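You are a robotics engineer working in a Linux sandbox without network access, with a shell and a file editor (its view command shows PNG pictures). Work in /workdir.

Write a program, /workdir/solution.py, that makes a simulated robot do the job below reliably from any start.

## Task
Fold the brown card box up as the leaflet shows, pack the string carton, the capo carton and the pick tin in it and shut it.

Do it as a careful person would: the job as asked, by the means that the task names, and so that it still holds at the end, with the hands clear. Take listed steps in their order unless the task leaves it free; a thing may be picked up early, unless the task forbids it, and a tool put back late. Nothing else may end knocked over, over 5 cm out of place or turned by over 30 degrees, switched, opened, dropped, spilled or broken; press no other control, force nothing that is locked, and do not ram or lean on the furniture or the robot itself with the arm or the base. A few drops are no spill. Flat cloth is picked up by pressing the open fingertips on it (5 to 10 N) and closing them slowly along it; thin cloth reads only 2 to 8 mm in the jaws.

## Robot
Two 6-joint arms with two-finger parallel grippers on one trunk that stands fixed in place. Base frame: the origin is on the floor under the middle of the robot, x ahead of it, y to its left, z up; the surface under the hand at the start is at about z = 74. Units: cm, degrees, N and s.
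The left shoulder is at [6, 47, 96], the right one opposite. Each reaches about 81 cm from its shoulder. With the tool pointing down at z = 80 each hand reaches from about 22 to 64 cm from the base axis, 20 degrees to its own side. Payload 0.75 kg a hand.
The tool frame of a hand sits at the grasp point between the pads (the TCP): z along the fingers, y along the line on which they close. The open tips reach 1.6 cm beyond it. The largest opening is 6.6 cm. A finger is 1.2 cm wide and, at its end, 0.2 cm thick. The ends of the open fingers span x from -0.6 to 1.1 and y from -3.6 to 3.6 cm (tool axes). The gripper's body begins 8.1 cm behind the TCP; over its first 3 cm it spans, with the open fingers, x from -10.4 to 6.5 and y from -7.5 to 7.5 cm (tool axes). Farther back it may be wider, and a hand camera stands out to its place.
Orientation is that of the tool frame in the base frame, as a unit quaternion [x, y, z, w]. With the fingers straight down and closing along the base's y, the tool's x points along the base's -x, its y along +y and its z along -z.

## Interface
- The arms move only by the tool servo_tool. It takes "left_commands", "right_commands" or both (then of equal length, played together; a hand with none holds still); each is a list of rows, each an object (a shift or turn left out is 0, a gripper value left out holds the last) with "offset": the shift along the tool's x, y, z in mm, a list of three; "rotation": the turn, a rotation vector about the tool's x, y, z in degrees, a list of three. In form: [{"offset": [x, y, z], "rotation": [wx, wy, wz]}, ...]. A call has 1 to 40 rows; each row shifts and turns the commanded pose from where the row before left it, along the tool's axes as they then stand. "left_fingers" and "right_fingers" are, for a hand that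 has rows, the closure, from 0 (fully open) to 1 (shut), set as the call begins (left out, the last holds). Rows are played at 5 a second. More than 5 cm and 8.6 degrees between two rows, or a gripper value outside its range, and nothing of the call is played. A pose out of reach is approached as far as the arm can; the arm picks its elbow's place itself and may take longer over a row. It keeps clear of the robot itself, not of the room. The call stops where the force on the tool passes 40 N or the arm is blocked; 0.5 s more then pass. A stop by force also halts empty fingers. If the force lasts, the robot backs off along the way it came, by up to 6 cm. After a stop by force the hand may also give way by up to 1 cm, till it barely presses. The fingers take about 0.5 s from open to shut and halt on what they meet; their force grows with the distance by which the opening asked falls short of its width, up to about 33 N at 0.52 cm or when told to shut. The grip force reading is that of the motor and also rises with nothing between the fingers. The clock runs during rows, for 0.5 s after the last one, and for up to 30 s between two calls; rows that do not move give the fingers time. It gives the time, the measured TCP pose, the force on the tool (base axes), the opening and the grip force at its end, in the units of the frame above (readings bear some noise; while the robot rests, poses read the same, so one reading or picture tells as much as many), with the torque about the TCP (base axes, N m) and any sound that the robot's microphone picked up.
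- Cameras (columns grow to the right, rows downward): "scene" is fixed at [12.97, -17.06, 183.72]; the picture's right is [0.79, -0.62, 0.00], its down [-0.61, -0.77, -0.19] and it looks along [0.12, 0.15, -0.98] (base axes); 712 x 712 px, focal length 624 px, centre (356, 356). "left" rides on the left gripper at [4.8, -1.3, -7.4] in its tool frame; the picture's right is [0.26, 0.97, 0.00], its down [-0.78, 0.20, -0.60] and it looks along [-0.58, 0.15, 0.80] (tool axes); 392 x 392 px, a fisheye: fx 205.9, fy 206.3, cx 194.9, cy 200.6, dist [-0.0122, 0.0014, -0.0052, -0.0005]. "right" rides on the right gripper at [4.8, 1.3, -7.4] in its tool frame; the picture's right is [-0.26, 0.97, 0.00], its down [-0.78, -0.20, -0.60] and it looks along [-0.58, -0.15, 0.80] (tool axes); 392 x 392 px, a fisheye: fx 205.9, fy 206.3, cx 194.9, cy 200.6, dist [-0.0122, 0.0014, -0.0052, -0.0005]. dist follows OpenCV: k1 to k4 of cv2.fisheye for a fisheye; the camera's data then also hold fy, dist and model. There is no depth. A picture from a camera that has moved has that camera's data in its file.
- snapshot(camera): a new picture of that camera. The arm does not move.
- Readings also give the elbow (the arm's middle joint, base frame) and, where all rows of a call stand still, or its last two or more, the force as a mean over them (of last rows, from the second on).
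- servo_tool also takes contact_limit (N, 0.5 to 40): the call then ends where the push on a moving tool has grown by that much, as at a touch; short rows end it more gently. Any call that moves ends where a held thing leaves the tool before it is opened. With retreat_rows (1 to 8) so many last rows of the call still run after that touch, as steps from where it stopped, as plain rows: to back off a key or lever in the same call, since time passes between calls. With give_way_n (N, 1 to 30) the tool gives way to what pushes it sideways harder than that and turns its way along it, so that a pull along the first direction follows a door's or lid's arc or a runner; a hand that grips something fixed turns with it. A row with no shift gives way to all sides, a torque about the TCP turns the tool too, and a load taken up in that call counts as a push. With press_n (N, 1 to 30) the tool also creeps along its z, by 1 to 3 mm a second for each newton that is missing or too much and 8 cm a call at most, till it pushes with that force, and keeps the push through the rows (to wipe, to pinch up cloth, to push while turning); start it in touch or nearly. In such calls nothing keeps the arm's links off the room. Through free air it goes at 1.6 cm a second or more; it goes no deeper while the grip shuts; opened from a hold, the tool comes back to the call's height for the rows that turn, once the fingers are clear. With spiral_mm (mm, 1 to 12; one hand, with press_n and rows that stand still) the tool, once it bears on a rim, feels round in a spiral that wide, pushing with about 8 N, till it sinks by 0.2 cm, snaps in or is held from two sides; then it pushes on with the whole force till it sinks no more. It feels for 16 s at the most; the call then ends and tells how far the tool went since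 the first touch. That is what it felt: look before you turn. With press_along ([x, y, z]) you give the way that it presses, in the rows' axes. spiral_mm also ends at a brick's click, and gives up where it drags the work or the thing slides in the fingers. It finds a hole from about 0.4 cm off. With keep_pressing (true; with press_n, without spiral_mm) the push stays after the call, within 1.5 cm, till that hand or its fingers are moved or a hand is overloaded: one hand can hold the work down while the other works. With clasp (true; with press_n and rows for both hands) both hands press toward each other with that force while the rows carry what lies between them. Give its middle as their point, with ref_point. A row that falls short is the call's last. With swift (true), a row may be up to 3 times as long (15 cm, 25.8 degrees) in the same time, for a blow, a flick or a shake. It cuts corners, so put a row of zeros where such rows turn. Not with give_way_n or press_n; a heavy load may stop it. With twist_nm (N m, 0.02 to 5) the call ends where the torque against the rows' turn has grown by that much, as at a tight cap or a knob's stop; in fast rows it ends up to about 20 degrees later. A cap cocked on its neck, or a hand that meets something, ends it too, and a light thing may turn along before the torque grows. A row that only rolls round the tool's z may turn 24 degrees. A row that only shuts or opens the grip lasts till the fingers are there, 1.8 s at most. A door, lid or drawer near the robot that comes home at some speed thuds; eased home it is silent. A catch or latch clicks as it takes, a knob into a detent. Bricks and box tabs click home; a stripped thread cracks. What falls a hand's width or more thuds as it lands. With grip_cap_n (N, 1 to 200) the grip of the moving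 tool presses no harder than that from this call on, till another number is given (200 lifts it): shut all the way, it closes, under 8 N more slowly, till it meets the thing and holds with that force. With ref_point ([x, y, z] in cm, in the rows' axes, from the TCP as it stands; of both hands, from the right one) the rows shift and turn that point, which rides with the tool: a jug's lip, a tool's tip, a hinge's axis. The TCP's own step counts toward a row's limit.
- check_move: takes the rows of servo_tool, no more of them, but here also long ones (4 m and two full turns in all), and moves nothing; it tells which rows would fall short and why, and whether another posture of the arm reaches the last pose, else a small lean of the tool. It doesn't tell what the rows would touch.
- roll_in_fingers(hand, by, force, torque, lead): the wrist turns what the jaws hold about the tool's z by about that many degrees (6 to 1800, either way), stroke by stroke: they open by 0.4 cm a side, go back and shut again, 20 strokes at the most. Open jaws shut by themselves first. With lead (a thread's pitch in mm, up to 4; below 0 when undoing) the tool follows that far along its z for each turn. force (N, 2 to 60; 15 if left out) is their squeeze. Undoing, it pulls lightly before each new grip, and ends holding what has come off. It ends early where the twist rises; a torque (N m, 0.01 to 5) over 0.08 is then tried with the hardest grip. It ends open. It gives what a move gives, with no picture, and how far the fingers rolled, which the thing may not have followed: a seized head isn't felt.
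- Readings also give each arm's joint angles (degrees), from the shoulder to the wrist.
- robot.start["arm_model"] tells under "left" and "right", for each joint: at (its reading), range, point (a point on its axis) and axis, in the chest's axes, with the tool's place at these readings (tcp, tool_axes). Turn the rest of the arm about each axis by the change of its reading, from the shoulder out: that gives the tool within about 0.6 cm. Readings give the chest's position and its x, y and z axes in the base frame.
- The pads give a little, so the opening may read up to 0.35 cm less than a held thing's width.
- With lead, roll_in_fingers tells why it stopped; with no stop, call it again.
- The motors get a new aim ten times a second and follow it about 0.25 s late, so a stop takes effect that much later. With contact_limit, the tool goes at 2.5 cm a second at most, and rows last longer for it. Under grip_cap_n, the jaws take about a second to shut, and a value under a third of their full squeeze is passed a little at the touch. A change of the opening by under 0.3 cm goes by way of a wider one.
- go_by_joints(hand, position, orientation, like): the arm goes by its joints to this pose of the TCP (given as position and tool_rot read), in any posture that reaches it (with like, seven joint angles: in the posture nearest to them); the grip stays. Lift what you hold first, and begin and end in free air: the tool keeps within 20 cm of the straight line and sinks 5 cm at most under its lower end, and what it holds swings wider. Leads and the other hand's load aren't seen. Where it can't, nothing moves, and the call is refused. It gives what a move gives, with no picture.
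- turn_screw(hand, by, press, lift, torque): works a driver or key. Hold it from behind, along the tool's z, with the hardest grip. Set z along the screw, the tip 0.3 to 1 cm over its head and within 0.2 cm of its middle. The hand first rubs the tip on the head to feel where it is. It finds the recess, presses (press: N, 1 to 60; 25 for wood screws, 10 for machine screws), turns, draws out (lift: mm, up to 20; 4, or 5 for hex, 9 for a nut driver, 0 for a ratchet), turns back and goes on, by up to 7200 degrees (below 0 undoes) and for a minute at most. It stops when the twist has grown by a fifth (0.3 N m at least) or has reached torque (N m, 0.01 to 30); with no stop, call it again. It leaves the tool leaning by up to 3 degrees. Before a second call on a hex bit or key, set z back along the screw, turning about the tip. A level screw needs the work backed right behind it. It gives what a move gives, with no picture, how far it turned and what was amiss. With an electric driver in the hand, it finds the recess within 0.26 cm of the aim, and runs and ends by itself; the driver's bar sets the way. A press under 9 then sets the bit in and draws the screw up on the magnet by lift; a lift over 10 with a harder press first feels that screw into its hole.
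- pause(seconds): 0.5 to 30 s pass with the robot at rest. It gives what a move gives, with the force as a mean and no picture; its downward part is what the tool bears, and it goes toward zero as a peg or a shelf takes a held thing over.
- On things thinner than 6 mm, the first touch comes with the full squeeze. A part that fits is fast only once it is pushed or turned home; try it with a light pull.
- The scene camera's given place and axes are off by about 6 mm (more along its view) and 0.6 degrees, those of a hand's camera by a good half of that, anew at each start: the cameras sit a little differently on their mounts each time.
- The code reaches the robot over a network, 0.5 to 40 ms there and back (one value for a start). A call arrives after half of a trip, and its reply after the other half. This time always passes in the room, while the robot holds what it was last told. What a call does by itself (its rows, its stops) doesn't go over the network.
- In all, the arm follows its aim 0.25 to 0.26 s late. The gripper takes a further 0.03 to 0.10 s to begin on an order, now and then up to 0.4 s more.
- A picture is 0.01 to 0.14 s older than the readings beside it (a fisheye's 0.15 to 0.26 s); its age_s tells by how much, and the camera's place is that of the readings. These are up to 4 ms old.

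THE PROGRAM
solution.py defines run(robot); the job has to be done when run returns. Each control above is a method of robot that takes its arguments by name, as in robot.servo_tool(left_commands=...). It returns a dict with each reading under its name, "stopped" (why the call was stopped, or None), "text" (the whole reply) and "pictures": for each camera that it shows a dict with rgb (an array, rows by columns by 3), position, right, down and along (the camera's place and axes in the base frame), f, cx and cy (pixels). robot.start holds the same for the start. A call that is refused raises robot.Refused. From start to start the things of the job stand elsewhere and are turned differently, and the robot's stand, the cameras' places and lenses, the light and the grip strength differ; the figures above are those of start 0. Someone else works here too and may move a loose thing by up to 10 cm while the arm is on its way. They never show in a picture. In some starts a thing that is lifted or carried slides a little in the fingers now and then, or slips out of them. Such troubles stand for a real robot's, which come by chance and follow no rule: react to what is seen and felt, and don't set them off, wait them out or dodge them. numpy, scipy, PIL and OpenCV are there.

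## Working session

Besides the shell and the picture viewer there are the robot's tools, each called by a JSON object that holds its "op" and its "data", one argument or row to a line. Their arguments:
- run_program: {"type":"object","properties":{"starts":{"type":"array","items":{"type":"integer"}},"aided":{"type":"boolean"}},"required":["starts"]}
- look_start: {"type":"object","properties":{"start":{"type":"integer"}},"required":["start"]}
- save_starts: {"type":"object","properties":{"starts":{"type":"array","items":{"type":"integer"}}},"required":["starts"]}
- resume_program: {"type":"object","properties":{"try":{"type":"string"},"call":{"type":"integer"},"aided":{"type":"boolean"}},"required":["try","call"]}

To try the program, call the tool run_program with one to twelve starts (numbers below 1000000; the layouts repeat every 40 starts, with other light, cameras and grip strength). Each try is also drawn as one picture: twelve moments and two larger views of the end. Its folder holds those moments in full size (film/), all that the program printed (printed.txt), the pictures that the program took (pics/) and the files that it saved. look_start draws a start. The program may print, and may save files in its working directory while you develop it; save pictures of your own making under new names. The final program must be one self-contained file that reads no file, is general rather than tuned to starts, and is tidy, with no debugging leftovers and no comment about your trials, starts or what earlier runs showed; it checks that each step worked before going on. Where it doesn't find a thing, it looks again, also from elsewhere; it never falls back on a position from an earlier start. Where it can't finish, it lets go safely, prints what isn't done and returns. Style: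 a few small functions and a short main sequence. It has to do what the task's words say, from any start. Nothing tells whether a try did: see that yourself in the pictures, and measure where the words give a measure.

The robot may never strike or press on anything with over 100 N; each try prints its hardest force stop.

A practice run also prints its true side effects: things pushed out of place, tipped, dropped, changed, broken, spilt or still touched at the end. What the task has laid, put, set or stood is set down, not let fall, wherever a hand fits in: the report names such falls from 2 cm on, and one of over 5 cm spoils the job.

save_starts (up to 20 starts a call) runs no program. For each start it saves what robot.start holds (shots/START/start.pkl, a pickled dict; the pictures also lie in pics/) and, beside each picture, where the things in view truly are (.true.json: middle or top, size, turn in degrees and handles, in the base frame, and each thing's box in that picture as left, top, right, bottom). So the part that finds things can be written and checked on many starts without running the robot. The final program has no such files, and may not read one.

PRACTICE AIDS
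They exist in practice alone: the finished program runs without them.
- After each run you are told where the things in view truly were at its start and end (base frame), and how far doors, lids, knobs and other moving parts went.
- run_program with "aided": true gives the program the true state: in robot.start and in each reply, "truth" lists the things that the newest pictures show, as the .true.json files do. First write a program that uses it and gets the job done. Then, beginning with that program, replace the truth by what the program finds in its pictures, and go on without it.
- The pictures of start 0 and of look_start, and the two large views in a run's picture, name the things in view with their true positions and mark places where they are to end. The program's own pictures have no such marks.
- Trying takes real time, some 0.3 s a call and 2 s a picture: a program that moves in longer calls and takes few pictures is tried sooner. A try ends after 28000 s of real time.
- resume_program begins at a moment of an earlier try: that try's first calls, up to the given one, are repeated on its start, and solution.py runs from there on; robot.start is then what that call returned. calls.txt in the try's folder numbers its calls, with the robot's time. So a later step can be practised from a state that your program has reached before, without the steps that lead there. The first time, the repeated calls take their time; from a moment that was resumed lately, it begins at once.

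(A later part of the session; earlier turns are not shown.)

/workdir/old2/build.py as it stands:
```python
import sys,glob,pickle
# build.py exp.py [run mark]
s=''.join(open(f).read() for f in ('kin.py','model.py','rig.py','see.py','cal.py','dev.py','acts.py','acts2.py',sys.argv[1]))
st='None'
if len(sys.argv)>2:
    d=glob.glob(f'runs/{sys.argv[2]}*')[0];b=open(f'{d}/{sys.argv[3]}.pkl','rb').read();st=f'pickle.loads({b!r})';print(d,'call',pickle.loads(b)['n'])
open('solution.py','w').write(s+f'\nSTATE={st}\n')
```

```bash
cd /workdir && sed -n 1,400p src/c_job.py
```

```text
# ---------------------------------------------------------------- keeping track

STATIONS = {"close": (34.7, 3, 174), "middle": (38.7, 1.8, 174), "turned": (38, 0.5, 186)}


class Job(Rig):
    """The rig and what it knows of the things. lead is the arm at the box's front, rear the one at its lid."""

    def __init__(self, robot):
        super().__init__(robot)
        self.box, self.goods = Thing(blank_panels(), CARD, brown), goods()
        self.lead, self.rear = self.arms

    def station(self, name):
        x, y, yaw = STATIONS[name]
        return frame(np.diag([1, SIGN[self.lead.side], 1])) @ frame(rz(yaw), (x, y, TABLE + CARD / 2))

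    def other(self, arm):
        return self.rear if arm is self.lead else self.lead

    def at(self, x, y, z, lean=0, facing=(1, 0), finger=0):
        """A pose in the box's frame; the hand leans toward the lid."""
        return hand(self.box.pose, (x, y, z), facing, (0, lean), (0, finger))

    def withdraw(self, **options):
        away = {arm: arm.home for arm in self.arms if not near(arm.aim, arm.home, 1, 3)}
        if away:
            self.travel(away, pace=4, **options)
        for arm in self.arms:
            if arm.guessed:
                self.swing(arm, arm.home)


def locate_box(box, pictures, hinges):
    """Tries the box's known place, and wherever else in its surroundings a picture seems to show it."""
    pose, angles = box.pose, box.angles
    best = (fit_thing(box, pictures, hinges), box.pose, box.angles)
    for picture in pictures:
        box.pose, box.angles = pose, angles
        search(box, picture, 13, range(-30, 31, 3))
        if not near(box.pose, best[1], 1.2, 4):
            count = fit_thing(box, pictures, hinges)
            if count > 1.2 * best[0]:
                best = (count, box.pose, box.angles)
    count, box.pose, box.angles = best
    return count


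def look(job, arm, states=({},)):
    """Finds the box anew, and takes over the hinge angles, of those offered, that the pictures bear out best."""
    def score(state):
        box.angles = {**seen, **state}
        return support(box, pictures)
    box, pictures = job.box, [job.picture(), job.picture(arm)]
    pose, angles = box.pose, box.angles
    hinges = [name for name, angle in angles.items() if angle or name in states[0]]
    for _ in range(3):
        before = box.pose
        count, seen = locate_box(box, pictures, hinges), box.angles
        if states[0]:
            box.angles = {**seen, **max(states, key=score)}
            count = fit_thing(box, pictures, hinges)
        if not states[0] or near(box.pose, before, 1, 3):
            break
    if count < 60:
        box.pose, box.angles = pose, angles
        raise Snag("the box isn't seen")
    box.angles = {**angles, **{name: box.angles[name] for name in states[0]}}


def confirm(job, arm):
    """Refines the box's place just before a hand touches it."""
    pose = job.box.pose
    look(job, arm)
    expect(near(job.box.pose, pose, 1.5, 5), "the box has moved")


def span(arm, point):
    return np.linalg.norm((point - shoulder(arm.side))[:2])


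def strain(arm, point):
    """How far a point lies outside the part of the table on which the arm works well upright."""
    return max(0, 31 - point[0], 25 - span(arm, point), span(arm, point) - 55)


def easiest(arm, poses, rows):
    spots = [(x, y, CARD / 2) for y in rows for x in (3, 0, 6, -3, -6)]
    return min(spots, key=lambda spot: sum(strain(arm, apply(T, spot)) for T in poses))


# ---------------------------------------------------------------- calibrating on the flat blank

VIEWS = [(31, 12, 92, 180, (0, 0)), (36, 24, 86, 110, (0, 0)), (38, 12, 88, 70, (0, 25)), (42, 12, 90, 10, (10, 0)),
         (36, -2, 90, 100, (0, 25)), (36, -4, 90, 250, (0, 10)), (38, 8, 88, 200, (0, -22)), (32, 4, 86, 170, (-15, 15))]


def find_blank(job):
    box = job.box
    for arm in (None, *job.arms):
        box.pose, picture = job.station("middle"), job.picture(arm)
        search(box, picture, 26, range(0, 360, 3))
        if len(fit_camera(box, picture)[0]) > 120:
            box.pose = box.pose @ np.diag([-np.sign(box.pose[0, 0]), 1, 1, 1])
            job.lead, job.rear = job.arms if box.pose[1, 1] < 0 else job.arms[::-1]
            return
    raise Snag("the flat box isn't seen")


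def gather_views(job, arm):
    box, known, views = job.box, job.box.pose, []
    for view in VIEWS:
        job.move({arm: [arm.own(*view)]}, pace=4.5, wait=0.4)
        picture = job.picture(arm)
        search(box, picture, 6, range(-9, 10, 3))
        picture.pose, box.pose = known @ np.linalg.inv(box.pose) @ picture.pose, known
        views.append((arm.joints, picture, fit_camera(box, picture)))
    job.withdraw()
    return [view for view in views if len(view[2][0]) >= 100]


def gather_touches(job, arm):
    touches = []
    for row in (-17, -5, 5) if arm is job.lead else (5, 17, 27):
        spot = easiest(arm, [job.box.pose], [row])
        if strain(arm, apply(job.box.pose, spot)) < 1:
            job.travel({arm: job.at(*spot[:2], 1.5)}, height=4, jaws={arm: 0})
            job.move({arm: [(job.at(*spot[:2], -0.15), -4 * UP)]}, pace=0.5, wait=0.2)
            touches.append(arm.joints)
    job.withdraw()
    return touches


def solve_arms(box, pose, views, touches):
    """Fits each arm's joint offsets, shoulder and camera mount, and the blank's place, to views of it and touches on it."""
    def errors(v):
        box.pose, out = slid(pose, v), [v[:3]]
        for arm, w in zip(views, v[3:].reshape(-1, 15)):
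            arm.offset, arm.shift, arm.mount = w[:6], w[6:9], arm.drawn_mount @ nudge(w[9:])
            for q, picture, edges in views[arm]:
                picture.pose = arm.true_pose(q) @ arm.mount
                out.append(misfit(picture, box, edges) / 4)
            out.append([(apply(arm.true_pose(q), TIP)[2] - TABLE - CARD) / 0.04 for q in touches.get(arm, ())])
            out.append(w / np.repeat([2.5, 2.5, 0.3, 0.5, 0.5], 3))
        return np.concatenate(out)
    errors(least_squares(errors, np.zeros(3 + 15 * len(views)), loss="soft_l1", xtol=1e-4, ftol=1e-5).x)
    for arm in views:
        arm.aim = arm.true_pose(arm.goal)


def aim_scene_camera(job, picture):
    """Turns the scene camera so that it shows the blank where that is known to lie."""
    box, known, picture.pose = job.box, job.box.pose, camera_pose(picture.cam)
    search(box, picture, 6, [0])
    error = np.degrees(np.cross(unit(box.pose[:3, 3] - picture.eye), unit(known[:3, 3] - picture.eye)))
    picture.pose, box.pose = frame(turn(error) @ picture.pose[:3, :3], picture.eye), known
    fit_camera(box, picture, np.repeat([4.0, 1.0], 3))
    job.scene_pose = picture.pose


def calibrate(job):
    """Learns where the hands and the cameras truly are."""
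    for arm in job.arms:
        job.swing(arm, arm.home)
    find_blank(job)
    box, pose, scene = job.box, job.box.pose, job.picture()
    aim_scene_camera(job, scene)
    views = {arm: gather_views(job, arm) for arm in job.arms}
    locate_box(box, [job.picture()], ())
    expect(near(box.pose, pose, 0.3, 1), "the box was moved")
    expect(min(map(len, views.values())) >= 4, "the hands' cameras don't see the box well")
    solve_arms(box, pose, views, {})
    solve_arms(box, pose, views, {arm: gather_touches(job, arm) for arm in job.arms})
    aim_scene_camera(job, scene)


# ---------------------------------------------------------------- moving things about

def drag(job, paths, force):
    """Slides pressed fingertips along their paths, with what lies under them. The one that goes farther presses harder."""
    ways = {arm: apply(path[-1], TIP) - apply(arm.aim, TIP) for arm, path in paths.items()}
    longest = max(map(np.linalg.norm, ways.values()))
    pushes = {arm: force * (0.3 + 0.7 * np.linalg.norm(way) / longest) * (0.45 * unit(way) - UP) for arm, way in ways.items()}
    job.move({arm: [(T, pushes[arm]) for T in (arm.aim, *path)] for arm, path in paths.items()}, pace=0.7)


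def slide_box(job, goal):
    box = job.box
    pins = {arm: job.at(*easiest(arm, (box.pose, goal), rows))
            for arm, rows in ((job.lead, [-4.5]), (job.rear, [26, 22, 17]))}
    job.travel({arm: shifted(T, UP) for arm, T in pins.items()}, jaws=dict.fromkeys(pins, 0))
    confirm(job, job.lead)
    job.press(pins, 6)
    for _ in range(3):
        moves = [slid(box.pose, u / 5 * slide(box.pose, goal)) @ np.linalg.inv(box.pose) for u in range(1, 6)]
        drag(job, {arm: [M @ arm.aim for M in moves] for arm in pins}, 13)
        box.pose = goal
        look(job, job.lead)
        if near(box.pose, goal, 0.5, 1.5) or not near(box.pose, goal, 2, 6):
            break
    job.rise(*pins)


def shift_box(job, station):
    """Slides the box under two fingertips to where both hands reach the next fold."""
    job.withdraw()
    look(job, job.lead)
    for _ in range(4):
        if near(job.box.pose, job.station(station), 1.0, 2.5):
            return job.withdraw()
        slide_box(job, job.station(station))
    raise Snag("the box can't be slid into reach")


LOOKOUTS = [(30, 27, 98), (32, 46, 96), (44, 34, 96), (36, 12, 98)]


def find(job, item):
    """Looks for a thing from one place after another; gives the arm that is nearer to it."""
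    for view in LOOKOUTS:
        if not all(near(arm.aim, arm.own(*view), 1, 3) for arm in job.arms):
            job.travel({arm: arm.own(*view) for arm in job.arms}, jaws=dict.fromkeys(job.arms, 2 * JAW))
        if any(item.locate(job.picture(arm)) for arm in (None, *job.arms)):
            return min(job.arms, key=lambda arm: span(arm, item.place))
    raise Snag(f"the {item.name} isn't seen")


def tug(job, arm, item):
    """Draws a thing that lies too far off or too close in to where the hand can stand upright over it."""
    def roomy(p):
        return 28 < span(arm, p) < 52 and np.linalg.norm((others - p)[:, :2], axis=1).min() > 9.5
    rim = job.box.placed(job.box.part, job.box.rim)
    others = np.array([*rim[rim[:, 2] > TABLE + 1], *(other.place for other in job.goods if other is not item)])
    places = grid(np.arange(33, 60), np.arange(-45, 46), TABLE + item.half).reshape(-1, 3)
    goal = min(filter(roomy, places), key=lambda p: np.linalg.norm(p - item.place))
    lean = 28 * unit(goal - item.place)[:2]
    job.travel({arm: hand(frame(), item.place + 6 * UP, (-1, 0), lean)}, jaws={arm: 2 * JAW})
    item.locate(job.picture(arm), item.place)
    T = hand(frame(), item.place + item.half * UP, (-1, 0), lean)
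    job.move({arm: [shifted(T, UP)]}, wait=0.6, jaws={arm: 0})
    job.press({arm: T}, 5)
    drag(job, {arm: [shifted(arm.aim, goal - item.place)]}, 5)
    job.rise(arm)
    item.pose = frame(item.pose[:3, :3], goal)


GRIP_HEIGHT = 0.5


def grasp(arm, item):
    """The grip that keeps the wrist off its stop and, far out, turns the hand's bulky side away from the leaflet."""
    stop, wanted = heading(item.place - shoulder(arm.side)), 180 if item.place[0] < FAR else -45 * SIGN[arm.side]
    yaws = np.arange(0, 360, 30) if item.round else heading(item.pose[:, 0]) + np.array([0, 180])
    yaw = max(yaws, key=lambda a: cs(a - wanted)[0] - 3 * (cs(a - stop)[0] > 0.97))
    return hand(frame(), (*item.place[:2], TABLE + GRIP_HEIGHT), cs(yaw))


def pick(job, arm, item):
    if span(arm, item.place) > 57 or span(arm, item.place) < 23 or item.place[0] < 28:
        tug(job, arm, item)
    job.travel({arm: shifted(grasp(arm, item), 8 * UP)}, jaws={arm: 2 * JAW}, wait=0.2)
    expect(item.locate(job.picture(arm), item.place), f"the {item.name} isn't under the hand")
    job.travel({arm: shifted(grasp(arm, item), 2.5 * UP)}, height=6)
    job.settle(arm)
    job.move({arm: [grasp(arm, item)]}, pace=1.2)
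    job.grip(arm, 0, 18, wait=1.2)
    expect(held(arm, item), f"the {item.name} isn't in the hand")


def held(arm, item):
    return abs(arm.width - item.width + 0.25) < 0.5


def put(job, arm, item, T, height):
    job.travel({arm: shifted(T, (height - 1) * UP)}, height=height)
    job.settle(arm, 0.3)
    job.move({arm: [T]}, pace=1.0, wait=0.4)
    expect(held(arm, item), f"the {item.name} slipped from the hand")
    expect(near(arm.pose, T, 1, 5), f"something is in the way of the {item.name}")
    job.settle(arm, 0.3)
    job.grip(arm, arm.width + 0.9, wait=0.6)
    job.rise(arm, by=9)


@contextmanager
def carrying(job, arm, item):
    """Picks a thing up, and puts it back if what follows goes wrong."""
    pick(job, arm, item)
    try:
        yield
    except Snag:
        if held(arm, item):
            put(job, arm, item, grasp(arm, item), 7.5)
        raise


def clearance(job, points):
    """How far these points stay from what the blank and the hand at its front will sweep."""
    start, first, middle = job.box.pose, job.station("close"), job.station("middle")
    poses = [slid(start, u * slide(start, first)) for u in np.linspace(0, 1, 6)] + [middle, job.station("turned")]
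    areas = [apply(T, job.box.rim) for T in poses] + [apply(middle, grid([-9, -1], [-37, -20], 0).reshape(-1, 3))]
    hulls = [cv2.convexHull(np.float32(area[:, :2])) for area in areas]
    return min(-cv2.pointPolygonTest(hull, tuple(point[:2]), True) for hull in hulls for point in points)


def free_place(job, arm, item):
    def cost(T):
        crowd = sum(max(0, 10 - np.linalg.norm(T[:3, 3] - other.place)) for other in job.goods if other is not item)
        tight = max(0, 2.5 - clearance(job, apply(T, item.rim[::4])))
        return gap(T, item.pose)[0] + 20 * (crowd + tight + strain(arm, T[:3, 3]))
    return min((frame(rz(0 if x < FAR else 90), (x, y * SIGN[arm.side], TABLE + item.half))
                for x in range(33, 56, 2) for y in (33, 37, 41, 44) if x < FAR or y > 40), key=cost)


def make_room(job):
    """Sets aside whatever lies where the box will be folded."""
    look(job, job.lead)
    arms = [find(job, item) for item in job.goods]
    for arm, item in zip(arms, job.goods):
        if clearance(job, apply(item.pose, item.rim[::4])) < 1.5:
            job.withdraw()
            with carrying(job, arm, item):
                item.pose = free_place(job, arm, item)
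                put(job, arm, item, grasp(arm, item), 3.5)


def inside(box, point):
    return (np.abs(apply(np.linalg.inv(box.pose), point)[:2]) < (9.5, 8)).all()


def pack(job, item):
    """Lays a thing in the box. One that has slipped into it is taken up again, if the fingers have room."""
    def spot(z):
        end = 1 if arm is job.rear else -1
        return job.at(item.spot[0], 0.3 + end * item.spot[1], z, 0, (0, end))
    shift_box(job, "turned")
    box, arm = job.box, find(job, item)
    if inside(box, item.place) and not all(inside(box, apply(grasp(arm, item), (0, y, 0))) for y in (-5.2, 5.2)):
        return
    with carrying(job, arm, item):
        job.travel({arm: spot(7)}, height=7, wait=0.2)
        look(job, arm)
        put(job, arm, item, spot(CARD / 2 + GRIP_HEIGHT), 7)
    expect(any(inside(box, place) for place in item.patches(job.picture(arm))), f"the {item.name} isn't in the box")


# ---------------------------------------------------------------- folding

def crease(box, name):
    """A frame on a flat panel's crease, with x pointing out along the panel, and the panel's length."""
    _, point, axis, outline = box.parts[name]
    H = frame(rz(heading(axis) + 90), (*point, 0))
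    return box.pose @ H, ((np.array(outline) - point) @ H[:2, 0]).max()


def stance(arm, H, u, h, roll=0, finger=0, tilt=0):
    """The jaws across the crease H, with the point `finger` out from their middle at (u, h), rolled inward."""
    way = np.sign(H[:2, 1] @ [-1, SIGN[arm.side]])
    return hand(H, (u, 0, h), (0, way), (-roll, way * tilt), (finger, 0))


def hold(job, arm, spot, lean, force=18, facing=(1, 0)):
    """Pins the card down with shut fingertips."""
    T = job.at(*spot, lean, facing)
    job.travel({arm: shifted(T, UP)}, jaws={arm: 0})
    job.settle(arm, 0.25)
    job.press({arm: T}, force)


def pinch_rim(job, arm, name):
    """Pinches a flat panel between its rim and a fingertip pressed on the card behind its crease; gives the opening."""
    H, length = crease(job.box, name)
    job.travel({arm: stance(arm, H, length / 2, 7)}, jaws={arm: 2 * JAW}, wait=0.2)
    confirm(job, arm)
    (H, length), width = crease(job.box, name), min(length + 1.5, 6.55)
    T = stance(arm, H, length + 0.55 - width, CARD / 2, -np.degrees(0.28 / width), -width / 2)
    job.move({arm: [shifted(T, 0.8 * UP)]}, pace=1.5, jaws={arm: width})
    job.settle(arm)
    job.press({arm: T}, 8)
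    job.grip(arm, width - 1, 14)
    arm.stay()
    return width - 1


def prise(job, arm, name):
    """Rolls the pinched panel up about the pressed fingertip, so that it stays lifted enough for a finger."""
    def rolled(*rolls):
        return [(stance(arm, H, u, h, roll, -half), -19 * UP - 5 * H[:3, 0]) for roll in rolls]
    for _ in range(3):
        width = pinch_rim(job, arm, name)
        H, half = crease(job.box, name)[0], arm.width / 2
        u, _, h = apply(np.linalg.inv(H) @ arm.pose, TIP) + [-half, 0, 0.08]
        level = -np.degrees(0.28 / arm.width)
        job.move({arm: rolled(level)}, wait=0.2)
        with suppress(Slip):
            job.move({arm: rolled(level, level, level, 0, 6, 12, 18)}, pace=0.8, jaws={arm: width - 0.5}, grip_cap_n=14)
            job.move({arm: rolled(18, 25, 31, 37)}, pace=0.8, wait=3, jaws={arm: width - 1.2}, grip_cap_n=14)
        held = arm.squeeze > 2
```

```bash
cd /workdir && sed -n 401,780p src/c_job.py
```

```text
        job.move({arm: [(arm.aim, -3 * UP)]}, jaws={arm: arm.width + 0.6})
        job.rise(arm, by=4)
        job.box.angles[name] = 18 if held else 8
        if held:
            return
    raise Snag(f"the {name} can't be lifted")


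def push_over(job, arm, name, angle, tilt):
    """Pushes a lifted panel round its crease with the outer finger and holds it there till the card has set."""
    def at(a, back=0, force=0.028):
        (c, s), r = cs(a), length - 1.1
        if a < 90:
            u, h = (length - 0.25) * c + CARD / 2 * s, max(0.6, length * s - 1.1 - 0.3 * c)
        else:
            u, h = r * c + CARD / 2 * s, r * s - CARD / 2 * c
        return stance(arm, H, u + back, h, 0, JAW, tilt), force * a * H[:3, :3] @ [-s, 0, c]
    (H, length), trim = crease(job.box, name), arm.trim
    job.move({arm: [at(0, 0.8)]}, pace=1.5)
    job.move({arm: [at(a) for a in (0, 15, 25, 35, *range(45, int(angle), 15), angle)]}, pace=0.7, wait=0.4)
    job.settle(arm)
    job.move({arm: [(arm.aim, arm.push)]}, wait=4)
    arm.trim = trim
    job.move({arm: [at(a, 0, 0) for a in range(int(angle), 90, -15)] + [at(90, 2.5, 0)]}, pace=1.5)
    job.rise(arm, by=4)


FOLDS = {  # station, the holding fingertips' spot and lean, the pushing hand's tilt, least and wanted angle
    "far side": ("close", (2, 5.5), 25, 25, 82, 88),
    "near side": ("middle", (-2, 5.5), 25, 25, 82, 88),
    "far wing": ("middle", (2.5, 16), -38, 25, 88, 93),
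    "near wing": ("turned", (2.5, 16), -38, 25, 88, 93),
    "flap": ("turned", (2.5, 16), -38, 0, 55, 66)}
KEEPS = 0.585


def fold_up(job, name):
    """Folds a side, a wing or the flap so far over that it springs back to the wanted angle."""
    station, spot, lean, tilt, least, wanted = FOLDS[name]
    box, arm = job.box, job.lead if "side" in name else job.rear
    shift_box(job, station)
    angle = wanted / KEEPS
    for _ in range(3):
        if box.angles[name] < 13:
            prise(job, arm, name)
        H, length = crease(box, name)
        job.travel({arm: stance(arm, H, length + 0.8, 8, 0, JAW, tilt)}, jaws={arm: 2 * JAW})
        hold(job, job.other(arm), (*spot, CARD / 2), lean)
        confirm(job, arm)
        push_over(job, arm, name, angle, tilt)
        box.angles.update({name: wanted}, **{ear: -17 for ear, part in box.parts.items() if part[0] == name})
        gauge(job, arm, name)
        if box.angles[name] >= least:
            return
        if box.angles[name] > 0.75 * wanted:
            angle = min(168, angle + (wanted - box.angles[name]) / KEEPS)
    raise Snag(f"the {name} doesn't stay up")


def gauge(job, arm, name):
    """Measures a panel's angle from above the panel that it hangs on."""
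    job.rise(job.other(arm))
    row = -4 if arm is job.lead else 26
    job.travel({arm: job.at(0, row, 12, 0, (0, np.sign(row))), job.other(arm): job.other(arm).home}, wait=0.2)
    look(job, arm, [{name: a} for a in range(0, 112, 4)])


def ear_grip(box, name, angle):
    s, e = np.sign(box.parts[name][3][0])
    upright = frame(np.array([[0, 0, s], [e, 0, 0], [0, 1, 0]]), (*box.parts[name][1], 0))
    return hand(box.frames(**{name: angle})[name] @ upright, (4.3, 0, 3.2), (-s, 0), (-8, 0))


def turn_ear(job, arm, name):
    """Grips an ear from above and turns it about its crease."""
    def card_held():
        expect(0.06 < arm.width < 0.6, f"the {name} isn't in the jaws")
    box, start = job.box, max(0, job.box.angles[name])
    job.travel({arm: shifted(ear_grip(box, name, start), 5 * UP)}, jaws={arm: 2 * JAW}, wait=0.2)
    confirm(job, arm)
    job.move({arm: [ear_grip(box, name, start)]}, pace=1.5)
    job.settle(arm)
    job.grip(arm, 0, 20)
    card_held()
    job.move({arm: [ear_grip(box, name, a) for a in np.linspace(start, 152 if "front" in name else 156, 11)]}, pace=1.5, wait=6)
    card_held()
    job.move({arm: [ear_grip(box, name, a) for a in (135, 120, 105, 90)]}, pace=1.5)
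    job.grip(arm, 2.5, wait=0.4)
    job.rise(arm, by=5)
    box.angles[name] = 88


def fold_ears(job, end):
    """Turns both ears at one end of the box inward."""
    shift_box(job, "middle")
    if end == "front":
        arm, spot, lean = job.lead, (0, 17.5, CARD / 2), 12
    else:
        arm, spot, lean = job.rear, (0, -17, CARD / 2), -12
    hold(job, job.other(arm), spot, lean, 12)
    for name in (f"far {end} ear", f"near {end} ear"):
        if job.box.angles[name] < 80:
            turn_ear(job, arm, name)
    job.rise(job.other(arm))


def astride(job, arm, u, h, lean, finger=0, push=(0, 0)):
    """A pose across the front wall's crease, leaning outward, and the push that goes with it."""
    H, _ = crease(job.box, "front")
    return stance(arm, H, u, h, -lean, finger), H[:3, :3] @ [push[0], 0, push[1]]


def on_arc(job, arm, radius, angle, lean, finger=0, force=2):
    c, s = cs(angle)
    return astride(job, arm, radius * c, radius * s, lean, finger, (-force * s, force * c))


def scoop_front(job, arm):
    """Lifts the front wall from under its rim, so far that it stays slanting."""
    job.travel({arm: astride(job, arm, 13, 0.5, 45)[0]}, jaws={arm: 0})
    arc = ((10.8, 2), (10.3, 12), (9.7, 28), (9, 45), (8.6, 65), (8.4, 85))
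    job.move({arm: [on_arc(job, arm, *point, 45) for point in arc]}, pace=0.8, wait=1)
    job.move({arm: [on_arc(job, arm, *point, 45, force=0) for point in ((8.6, 60), (9, 35), (14, 25), (15, 50))]}, pace=2)


def crease_inner_wall(job, arm):
    """Grips the inner wall and bends its own crease. Else the top strip would take the bend and the tabs hit the floor."""
    def at(front, slope, along=2.4, force=0):
        (c, s), way = cs(front), np.array(cs(slope))
        T, push = astride(job, arm, *(5.97 * np.array([c, s]) + along * way), 90 - slope, 0, (force * s, -force * c))
        return shifted(T, 5 * job.box.pose[:3, 0]), push
    front, slope = job.box.angles["front"], sum(job.box.angles[name] for name in LOCKED)
    job.move({arm: [at(front, slope, 8)]}, jaws={arm: 2 * JAW})
    job.move({arm: [at(front, slope)]}, pace=1.5)
    job.settle(arm, 0.25)
    job.grip(arm, 0, 28)
    expect(0.04 < arm.width < 0.6, "the inner wall isn't in the jaws")
    job.move({arm: [at(*point, force=3.5) for point in np.linspace((front - 5, slope + 10), (6, 123), 8)]}, pace=1.2, wait=3)
    job.move({arm: [at(20, 105), at(35, 105)]}, pace=1.5)
    job.grip(arm, 3, wait=0.4)
    job.move({arm: [at(35, 105, 7), astride(job, arm, 11, 10, 30)]})
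    job.box.angles.update(front=35, top=5, inner=66)


# The hand's lean, the outer fingertip's height and the opening, stage by stage.
ROLL = ((40, 4.2, 4.8), (25, 4, 4.5), (10, 3.3, 4.1), (4, 2.6, 3.6), (0, 1.8, 3.1), (0, 1.5, 2.4), (0, 1.5, 1.6), (0, 1.5, 0))
LOCKED = {"front": 90, "top": 80, "inner": 100}


def look_at_front(job):
    creased = job.box.angles["inner"] > 45
    bends = ((5, 66), (14, 78), (36, 74)) if creased else ((0, 0), (0, 18), (5, 66))
    slanting = [{"front": a, "top": top, "inner": inner} for a in range(0, 66, 6) for top, inner in bends]
    look(job, job.lead, slanting + ([LOCKED] if creased else []))


def roll_over_ears(job, arm):
    """Stands the front wall up with the outer finger, rolls the inner wall down with the other and clamps the two."""
    arc = [on_arc(job, arm, 4.2, a, 60, 2.5) for a in np.linspace(job.box.angles["front"] - 10, 84, 6)]
    job.move({arm: [shifted(arc[0][0], -6 * job.box.pose[:3, 1])]}, jaws={arm: 5})
    job.move({arm: arc}, pace=0.8, wait=0.6)
    for lean, h, width in ROLL:
        with suppress(Slip):
            job.move({arm: [astride(job, arm, 0.35, h, lean, max(width, 0.9) / 2, (-3, -2))]},
                     pace=0.8, jaws={arm: width}, grip_cap_n=20)
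    job.grip(arm, 0, 20)
    job.box.angles.update(LOCKED)
    expect(0.7 < arm.width < 2.2, "the front wall isn't in the jaws")


def draw_down(job, arm):
    """Lets the clamping jaws slide down the front wall, which draws the inner wall toward its slots."""
    arm.stay()
    job.move({arm: [(arm.aim, -26 * UP)]}, wait=2, jaws={arm: 0}, grip_cap_n=14)


def press_tabs_home(job, arm):
    """Presses on the inner edge of the clamped wall's top till the tabs are heard."""
    def top(y, z):
        return hand(job.box.pose, (7.3, y, z), (0, 1), (19, 28))
    draw_down(job, job.lead)
    expect(job.lead.width < 1.6, "the inner wall doesn't fold down")
    job.rise(arm, by=7)
    job.move({arm: [top(0.4, 9), top(-7, 7.2)]}, pace=2)
    for y in (-8.05, -7.8, -8.3):
        confirm(job, arm)
        job.move({arm: [top(y, 6.6)]})
        job.settle(arm)
        draw_down(job, job.lead)
        for force in (3, 12, 19, 25, 29, 29):
            job.move({arm: [(top(y, 5.5), -force * UP)]}, pace=0.4, wait=force / 15)
            if "click" in job.heard or not near(arm.pose, arm.aim, 1.2, 10):
                break
        job.rise(arm, by=1.5)
        if "click" in job.heard:
            break
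    job.move({arm: [top(0.4, 10), arm.home]})


def front_locked(job):
    return "click" in job.heard and job.box.angles["front"] > 80


def close_front(job):
    """Raises the front wall and rolls it over till its tabs click into the floor."""
    box, lead = job.box, job.lead
    job.withdraw()
    look_at_front(job)
    if front_locked(job):
        return
    shift_box(job, "middle")
    job.heard = ""
    if box.angles["front"] < 8 and box.angles["inner"] < 12:
        prise(job, lead, "inner")
    job.travel({lead: astride(job, lead, 13, 9, 0)[0]}, jaws={lead: 2 * JAW})
    hold(job, job.rear, (0, 4.5, CARD / 2), 34)
    confirm(job, lead)
    if box.angles["front"] < 22:
        scoop_front(job, lead)
        job.grip(lead, 2 * JAW, wait=0.4)
        look_at_front(job)
        expect(box.angles["front"] > 22, "the front wall doesn't stay lifted")
    if box.angles["inner"] < 45:
        crease_inner_wall(job, lead)
    roll_over_ears(job, lead)
    press_tabs_home(job, job.rear)
    job.release(lead)
    job.rise(lead, by=7)
    job.withdraw()
    look_at_front(job)
    expect(front_locked(job), "the front wall's tabs aren't locked")


# ---------------------------------------------------------------- the lid

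LID_STATES = [{"back": back, "lid": lid} for back in range(0, 60, 7) for lid in range(0, back + 21, 2)]


def lid_stands(box):
    return box.angles["back"] > 33 and box.angles["back"] + box.angles["lid"] > 55


def lift_by_wing(job, arm):
    def wing(back, up=0):
        return hand(job.box.frames(back=back, lid=back / 6)["lid"], (9.2, 24, 2.2 + up), (0, 1), (0, 35))
    job.travel({arm: wing(0, 4)}, jaws={arm: 4})
    job.settle(arm)
    job.move({arm: [wing(0)]}, pace=1.5)
    job.grip(arm, 0, 15)
    expect(0.06 < arm.width < 0.6, "the lid's wing isn't in the jaws")
    job.move({arm: [wing(a) for a in range(5, 61, 5)]}, pace=1.5, wait=3)
    job.move({arm: [wing(a) for a in (50, 40, 30, 22)]}, pace=2)
    job.grip(arm, 2.5, wait=0.4)
    job.move({arm: [wing(22, 6), job.at(0, 36, 18, 30)]})


def raise_lid(job):
    """Lifts the lid by a wing and then pushes it over from behind, so that the back wall and the lid stay up."""
    def behind(back, lid, along):
        return job.at(*apply(np.linalg.inv(box.pose) @ box.frames(back=back, lid=lid)["lid"], (0, 13.96 + along, -0.3)), 50)
    box, rear = job.box, job.rear
    job.withdraw()
    look(job, job.lead, LID_STATES)
    hold(job, job.lead, (0, -8.45, 5.5), -35, 8, (0, -1))
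    confirm(job, rear)
    if box.angles["back"] < 18:
        lift_by_wing(job, rear)
        look(job, rear, LID_STATES)
        expect(box.angles["back"] > 12, "the back wall doesn't stay lifted")
    job.move({rear: [job.at(0, 38, 14, 35), job.at(0, 34, 1.2, 50)]}, jaws={rear: 0})
    job.move({rear: [behind(*w) for w in ((3, 1, 14.5), (20, 10, 14.5), (35, 22, 14), (50, 35, 11), (62, 48, 8),
                                          (75, 58, 6), (84, 65, 6))]}, pace=1, wait=4)
    job.move({rear: [job.at(0, 15, 9, 50), job.at(0, 24, 12, 50)]}, pace=2)
    job.rise(job.lead, by=0.7)
    job.move({job.lead: [job.at(0, -14, 9, -35, (0, -1))]})
    job.withdraw()
    box.angles.update(back=50, lid=28)
    look(job, job.lead, LID_STATES)
    expect(lid_stands(box), "the lid doesn't stay up")


def tuck_flap(job):
    """One hand brings the lid down with both fingertips while the other steers the flap in behind the front wall."""
    def over(y, z=7.0, force=0):
        return job.at(0, y, z, 42, finger=-2.8), -force * UP

    def ahead(y, z, force=0):
        return job.at(0, y, z, -55), force * job.box.pose[:3, 1]
    lead, rear = job.lead, job.rear
    job.move({lead: [ahead(-14, 9), ahead(-11, 2.5)], rear: [over(28, 12), over(25, 5.2)]}, jaws={lead: 0, rear: 5.6})
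    confirm(job, lead)
    job.move({lead: [ahead(-9, 2.5)]}, pace=1)
    job.move({rear: [over(16, 5.2), over(14), over(7), over(4.5, 7, 1.5)]}, pace=1)
    job.settle(rear)
    job.move({lead: [ahead(-14, 3.5), ahead(-14, 11)]}, wait=0.2)
    job.box.angles.update(back=90, lid=68)
    confirm(job, lead)
    for point in ((-9.7, 10.2), (-8.9, 9.3, 1), (-7.8, 8.65, 2), (-6.7, 8.45, 3)):
        job.move({lead: [ahead(*point)]}, pace=1)
    for z, point in ((6.6, (-6.4, 7.4, 3)), (6.2, (-6.7, 6.4, 3))):
        job.move({rear: [over(4.4, z, 5)], lead: [ahead(*point)]}, pace=0.7)
    job.settle(rear, 0.2)
    job.move({lead: [ahead(-11, 8)]}, pace=1)
    job.move({lead: [ahead(-11, 11), job.at(0, -6, 11, -35)]})
    for z, force in ((7, 1), (6, 2), (5.45, 3), (5.45, 7)):
        job.move({lead: [(job.at(0, -6, z, -35), -force * UP)]}, pace=0.5)
        expect(z > 6.5 or lead.pose[2, 3] < lead.aim[2, 3] + 0.25, "the flap isn't behind the front wall")
    job.move({rear: [over(8, 9)]}, wait=6)


SHUT = {"back": 88, "lid": 92}


def shut_lid(job):
    """Shuts the lid with its wings and flap inside the walls."""
    job.withdraw()
    look(job, job.lead, LID_STATES)
    if not lid_stands(job.box):
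        raise_lid(job)
    tuck_flap(job)
    job.rise(job.lead, by=6)
    job.withdraw(wait=3)
    job.box.angles.update(SHUT)
    look(job, job.lead, [SHUT] + LID_STATES)
    expect(job.box.angles["back"] + job.box.angles["lid"] > 174, "the lid doesn't stay shut")


# ---------------------------------------------------------------- the whole job

def back_off(job):
    """Opens the jaws and draws both hands out the way their fingers point."""
    for arm in job.arms:
        with suppress(Snag):
            job.release(arm, 2 * JAW if arm.width > 0.1 else 0)
        for _ in range(5):
            if apply(arm.pose, TIP)[2] < TABLE + 9:
                arm.stay()
                with suppress(Snag):
                    job.move({arm: [shifted(arm.aim, 2 * (UP - arm.aim[:3, 2]))]}, pace=1.5)
    for arm in job.arms:
        with suppress(Snag):
            job.travel({arm: arm.home})
        with suppress(job.robot.Refused):
            job.swing(arm, arm.home)


def attempt(job, step, *args):
    for _ in range(5):
        try:
            return step(job, *args)
        except (Snag, job.robot.Refused) as snag:
            trouble = snag
            back_off(job)
    raise Unfinished(trouble)


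def plan(job):
    return [(calibrate,), (make_room,),
            (fold_up, "far side"), (fold_up, "near side"), (fold_ears, "front"), (fold_ears, "back"), (close_front,),
            (fold_up, "far wing"), (fold_up, "near wing"), (fold_up, "flap"),
            *((pack, item) for item in job.goods), (raise_lid,), (shut_lid,)]


def run(robot):
    job = Job(robot)
    try:
        for step in plan(job):
            attempt(job, *step)
    except Unfinished as trouble:
        print(f"The box isn't packed and shut: {trouble}.")
```

```bash
cd /workdir && cat src/z_dev.py && cat build.py && cat t23.py && cat B L
```

```text
# ================= development harness =================
import pickle, sys, time, traceback
np.set_printoptions(precision=2, suppress=True, linewidth=220)
def log(*a, f='log.txt'):
    with open(f, 'a') as h: print(*a, file=h)
def brief(*a): log(*a); log(*a, f='brief.txt')
NAMES = {'right side':'near side','left side':'far side','right front ear':'near front ear','left front ear':'far front ear','right back ear':'near back ear','left back ear':'far back ear','front wall':'front','wall top':'top','inner wall':'inner','back wall':'back','lid':'lid','lid flap':'flap','right lid wing':'near wing','left lid wing':'far wing'}
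def abbr(k): return ''.join(w[0] for w in k.split()) if ' ' in k else k
class Spy:
    def __init__(s, robot):
        s.robot, s.n, s.Refused, s.start, s.ang, s.things, s.last, s.box, s.t = robot, 0, robot.Refused, robot.start, {}, {}, {}, None, 0
        s.note(robot.start)
    def note(s, r):
        s.r = r; s.t = r.get('t', s.t)
        for t in r.get('truth', []):
            s.things[t['name']] = t
            if t['name'] == 'brown card box': s.box = (*t['centre'][:2], t['yaw'] % 360, t['tilt'])
        for t in r.get('truth', []):
            k = NAMES.get(t['name'][15:])
            if k and s.box:
                if not 90 < s.box[2] < 270: k = k.replace('near', 'X').replace('far', 'near').replace('X', 'far')
                s.ang[k] = t['now']
    def __getattr__(s, name):
        def call(**k):
            s.n += 1
            try: r = getattr(s.robot, name)(**k)
            except s.Refused as e: brief('  ! refused', s.n, name, str(e)[:200]); raise
            s.note(r)
            for l in r['text'].split('\n'):
                if any(w in l for w in ('stopped', 'reach', 'sound', 'hear', 'click', 'clear', 'left the')): brief('  !', s.n, l[:200])
            return r
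        return call
    def news(s):
        d = {abbr(k): round(v) for k, v in s.ang.items() if abs(v - s.last.get(k, 0)) > 1}
        s.last.update({k: v for k, v in s.ang.items() if abbr(k) in d})
        o = ' '.join(f'{k}={v}' for k, v in d.items())
        if s.box and s.box != s.last.get('box'): o += ' box(%.1f,%.1f,%.0f,%.0f)' % s.box; s.last['box'] = s.box
        for k in ('string carton', 'capo carton', 'pick tin'):
            t = s.things.get(k)
            if t and np.linalg.norm(np.array(t['centre']) - s.last.get(k, 0)) > 0.3:
                s.last[k] = np.array(t['centre']); o += f" {k[:4]}{s.last[k]}y{t['yaw']:.0f}" + (f"t{t['tilt']:.0f}" if t.get('tilt') else '')
        return o
def caller():
    fs = [f for f in traceback.extract_stack()[:-2] if f.name not in ('play', 'move', 'travel', 'grip', '<lambda>', 'logged_look', 'confirm')]
    return f'{fs[-1].name}:{fs[-1].lineno}'
_play = Rig.play
def play(job, rows, **o):
    try: _play(job, rows, **o)
    finally:
        S = job.robot; B = job.box.pose; out = f'{S.n} {caller()} '
        for a in rows:
            T = np.linalg.inv(B) @ a.pose
            tips = [apply(T, TIP + [0, e * a.width / 2, 0]) for e in ((1, -1) if a.width > 1 else (0,))]
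            out += f"{a.side[0].upper()}{''.join(map(str, tips))} e{B[:3,:3].T @ (a.pose - a.aim)[:3,3]} F{(B[:3,:3].T @ S.r[a.side + '_wrist_force']).round().astype(int)} w{a.width:.2f}/{a.squeeze:.0f} "
        log(out.replace('  ', ' ').replace('[ ', '[').replace(' ]', ']'), S.news())
Rig.play = play
_picture = Rig.picture
def picture(job, arm=None):
    p = _picture(job, arm)
    if not hasattr(p, 'n'): p.n = job.robot.n; p.name = arm.side if arm else 'scene'; POSES[p.n] = (p.name, p.pose, job.box.pose, dict(job.box.angles), dict(job.robot.ang)); pickle.dump(POSES, open('poses.pkl', 'wb'))
    return p
POSES = {}
Rig.picture = picture
_look, _locate_box, _locate = look, locate_box, Item.locate
def locate_box(box, pictures, hinges):
    box.count = _locate_box(box, pictures, hinges); return box.count
def logged_look(job, arm, states=({},)):
    before = job.box.pose; t0 = time.process_time()
    try: _look(job, arm, states)
    finally:
        S, B = job.robot, job.box.pose
        err = np.array([B[0,3]-S.box[0], B[1,3]-S.box[1], (heading(B[:,1])-90-S.box[2]+180)%360-180]) if S.box else ''
        (brief if states[0] else log)(f'{S.n} LOOK {caller()} n={job.box.count} moved{slide(before, B)} err{err}', *(f'{abbr(k)} {job.box.angles[k]:.1f}/{S.ang.get(k, -1):.1f}' for k in states[0]), f'cpu{time.process_time()-t0:.1f}', S.news())
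look = logged_look
def locate(item, picture, *e):
    ok = _locate(item, picture, *e); t = SPY[0].things.get(item.name)
    log(f'{picture.n} locate {item.name} {picture.name} {ok}', *((item.place, round(heading(item.pose[:,0])), 'err', item.place[:2] - t['centre'][:2] if t else '', round((heading(item.pose[:,0]) - t['yaw'] + 90) % 180 - 90) if t else '') if ok else ()))
    return ok
Item.locate = locate
_back_off = back_off
def back_off(job):
    e = sys.exc_info(); brief('  SNAG', job.robot.n, repr(e[1])[:150], [f'{f.name}:{f.lineno}' for f in traceback.extract_tb(e[2])[1:4]])
    job.snags += 1
    if job.snags > MAX_SNAGS: raise Unfinished('dev: too many snags')
    _back_off(job)
SPY = []
def run(robot):
    if STATE: robot.start['pictures'] = {k: dict(position=[0,0,0], right=[1,0,0], down=[0,1,0], along=[0,0,1]) for k in (*SIGN, 'scene')}
    S = Spy(robot); SPY.append(S); job = Job(S); job.snags = 0; first = 0
    if STATE:
        for a, d in zip(job.arms, STATE['arms']): a.__dict__.update(d); a.read(robot.start)
        job.box.pose, job.box.angles, job.scene_pose, first, S.n, S.box = STATE['pose'], STATE['angles'], STATE['scene'], STATE['next'], STATE['n'], S.box or STATE['box']
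        S.ang = {**STATE['ang'], **S.ang}
        for it, p in zip(job.goods, STATE['goods']): it.pose = p
        job.lead, job.rear = job.arms if STATE['lead'] == 'left' else job.arms[::-1]
        if FIRST is not None: first = FIRST; job.box.angles.update({k: v for k, v in S.ang.items() if abs(v - job.box.angles[k]) > 8})
    t0 = time.time()
    try:
        for i, step in list(enumerate(plan(job)))[first:LAST + 1]:
            log(f'--- {i}', step[0].__name__, *[getattr(a, 'name', a) for a in step[1:]])
            attempt(job, *step)
            pickle.dump(dict(arms=[a.__dict__ for a in job.arms], pose=job.box.pose, angles=job.box.angles, scene=job.scene_pose, next=i + 1, n=S.n, ang=S.ang, box=S.box, goods=[it.pose for it in job.goods], lead=job.lead.side), open(f'mark{i}.pkl', 'wb'))
            brief(f'DONE {i}', step[0].__name__, *[getattr(a, 'name', a) for a in step[1:]], f'call {S.n} t{S.t:.0f} real{time.time()-t0:.0f}')
            if i == 0: brief(*(f'{a.offset} {a.shift}' for a in job.arms))
    except Unfinished as e:
        brief('UNFINISHED', e)
    S.snapshot(camera='scene')
    brief('END', ' '.join(f'{abbr(k)}={v:.0f}' for k, v in S.ang.items() if abs(v) > 0.5))
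# build.py final | build.py dev [last=N] [snags=N] [from=RUN:MARK] [x=extra.py]
import sys,glob,pickle
o=dict(a.split('=') for a in sys.argv[2:])
s=''.join(open('src/'+f).read() for f in ('a_kin.py','b_see.py','c_job.py'))
if sys.argv[1]=='dev':
    s+=open('src/z_dev.py').read();st='None'
    if 'from' in o:
        r,m=o['from'].split(':');d=glob.glob(f'runs/{r}*')[0];b=open(f'{d}/mark{m}.pkl','rb').read();st=f'pickle.loads({b!r})';print(d,'call',pickle.loads(b)['n'])
    s+=f"\nSTATE={st}\nLAST={o.get('last',99)}\nFIRST={o.get('first')}\nMAX_SNAGS={o.get('snags',6)}\n"
    if 'x' in o: s+=open(o['x']).read()
open('solution.py','w').write(s);compile(s,'solution.py','exec')
# re-run lid looks offline
import sys,re,time
exec(open('ov.py').read().split("if __name__")[0])
class J:
    def picture(s,arm=None): return s.p[1 if arm else 0]
for d in sorted(sum((glob.glob(f'runs/{r}*') for r in sys.argv[1:]),[])):
    R=load_run(d[5:]);seen=set()
    for l in open(d+'/log.txt'):
        m=re.match(r'(\d+) LOOK (raise_lid|shut_lid).* back (\S+)/(\S+) lid (\S+)/(\S+)',l)
        if not m or int(m[1]) in seen or float(m[4])<10 or len(seen)>3: continue
        n=int(m[1]);seen.add(n);j=J();a,box,_=get(R,n-1);b,_,_=get(R,n);j.p=[a,b];j.box=box;t=time.time()
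        look(j,1,LID_STATES+([SHUT] if box.angles['back']>80 else []))
        print(d[5:],n,R[n][1],'true',m[4],m[6],'old',m[3],m[5],'new %.0f %.0f'%(box.angles['back'],box.angles['lid']),'%.0fs'%(time.time()-t))
#!/bin/bash
for d in $(ls -d runs/0* runs/1* 2>/dev/null | tail -${1:-1}); do echo "== $d"; grep -v "^[0-9]* LOOK \(close\|raise\|gauge\)\|^\[\|held thing left" $d/brief.txt | sed 's/approached as far as the arm can: row [0-9]* //; s/ real[0-9]*//; s/moved.*err/err/; s/cpu.*//' | awk '/^DONE/{printf "%s@%s/%s ", $2, $(NF-1), $NF; d=1; next} {if(d)print ""; d=0; print}' | cut -c1-260; done
#!/bin/bash
# L [run] [step]: the log of one step
d=$(ls -d runs/${1}* | tail -1)
if [ -n "$2" ]; then awk -v s="$2" '/^--- /{on=($2==s)} on' $d/log.txt; else cat $d/log.txt; fi | cut -c1-230
```

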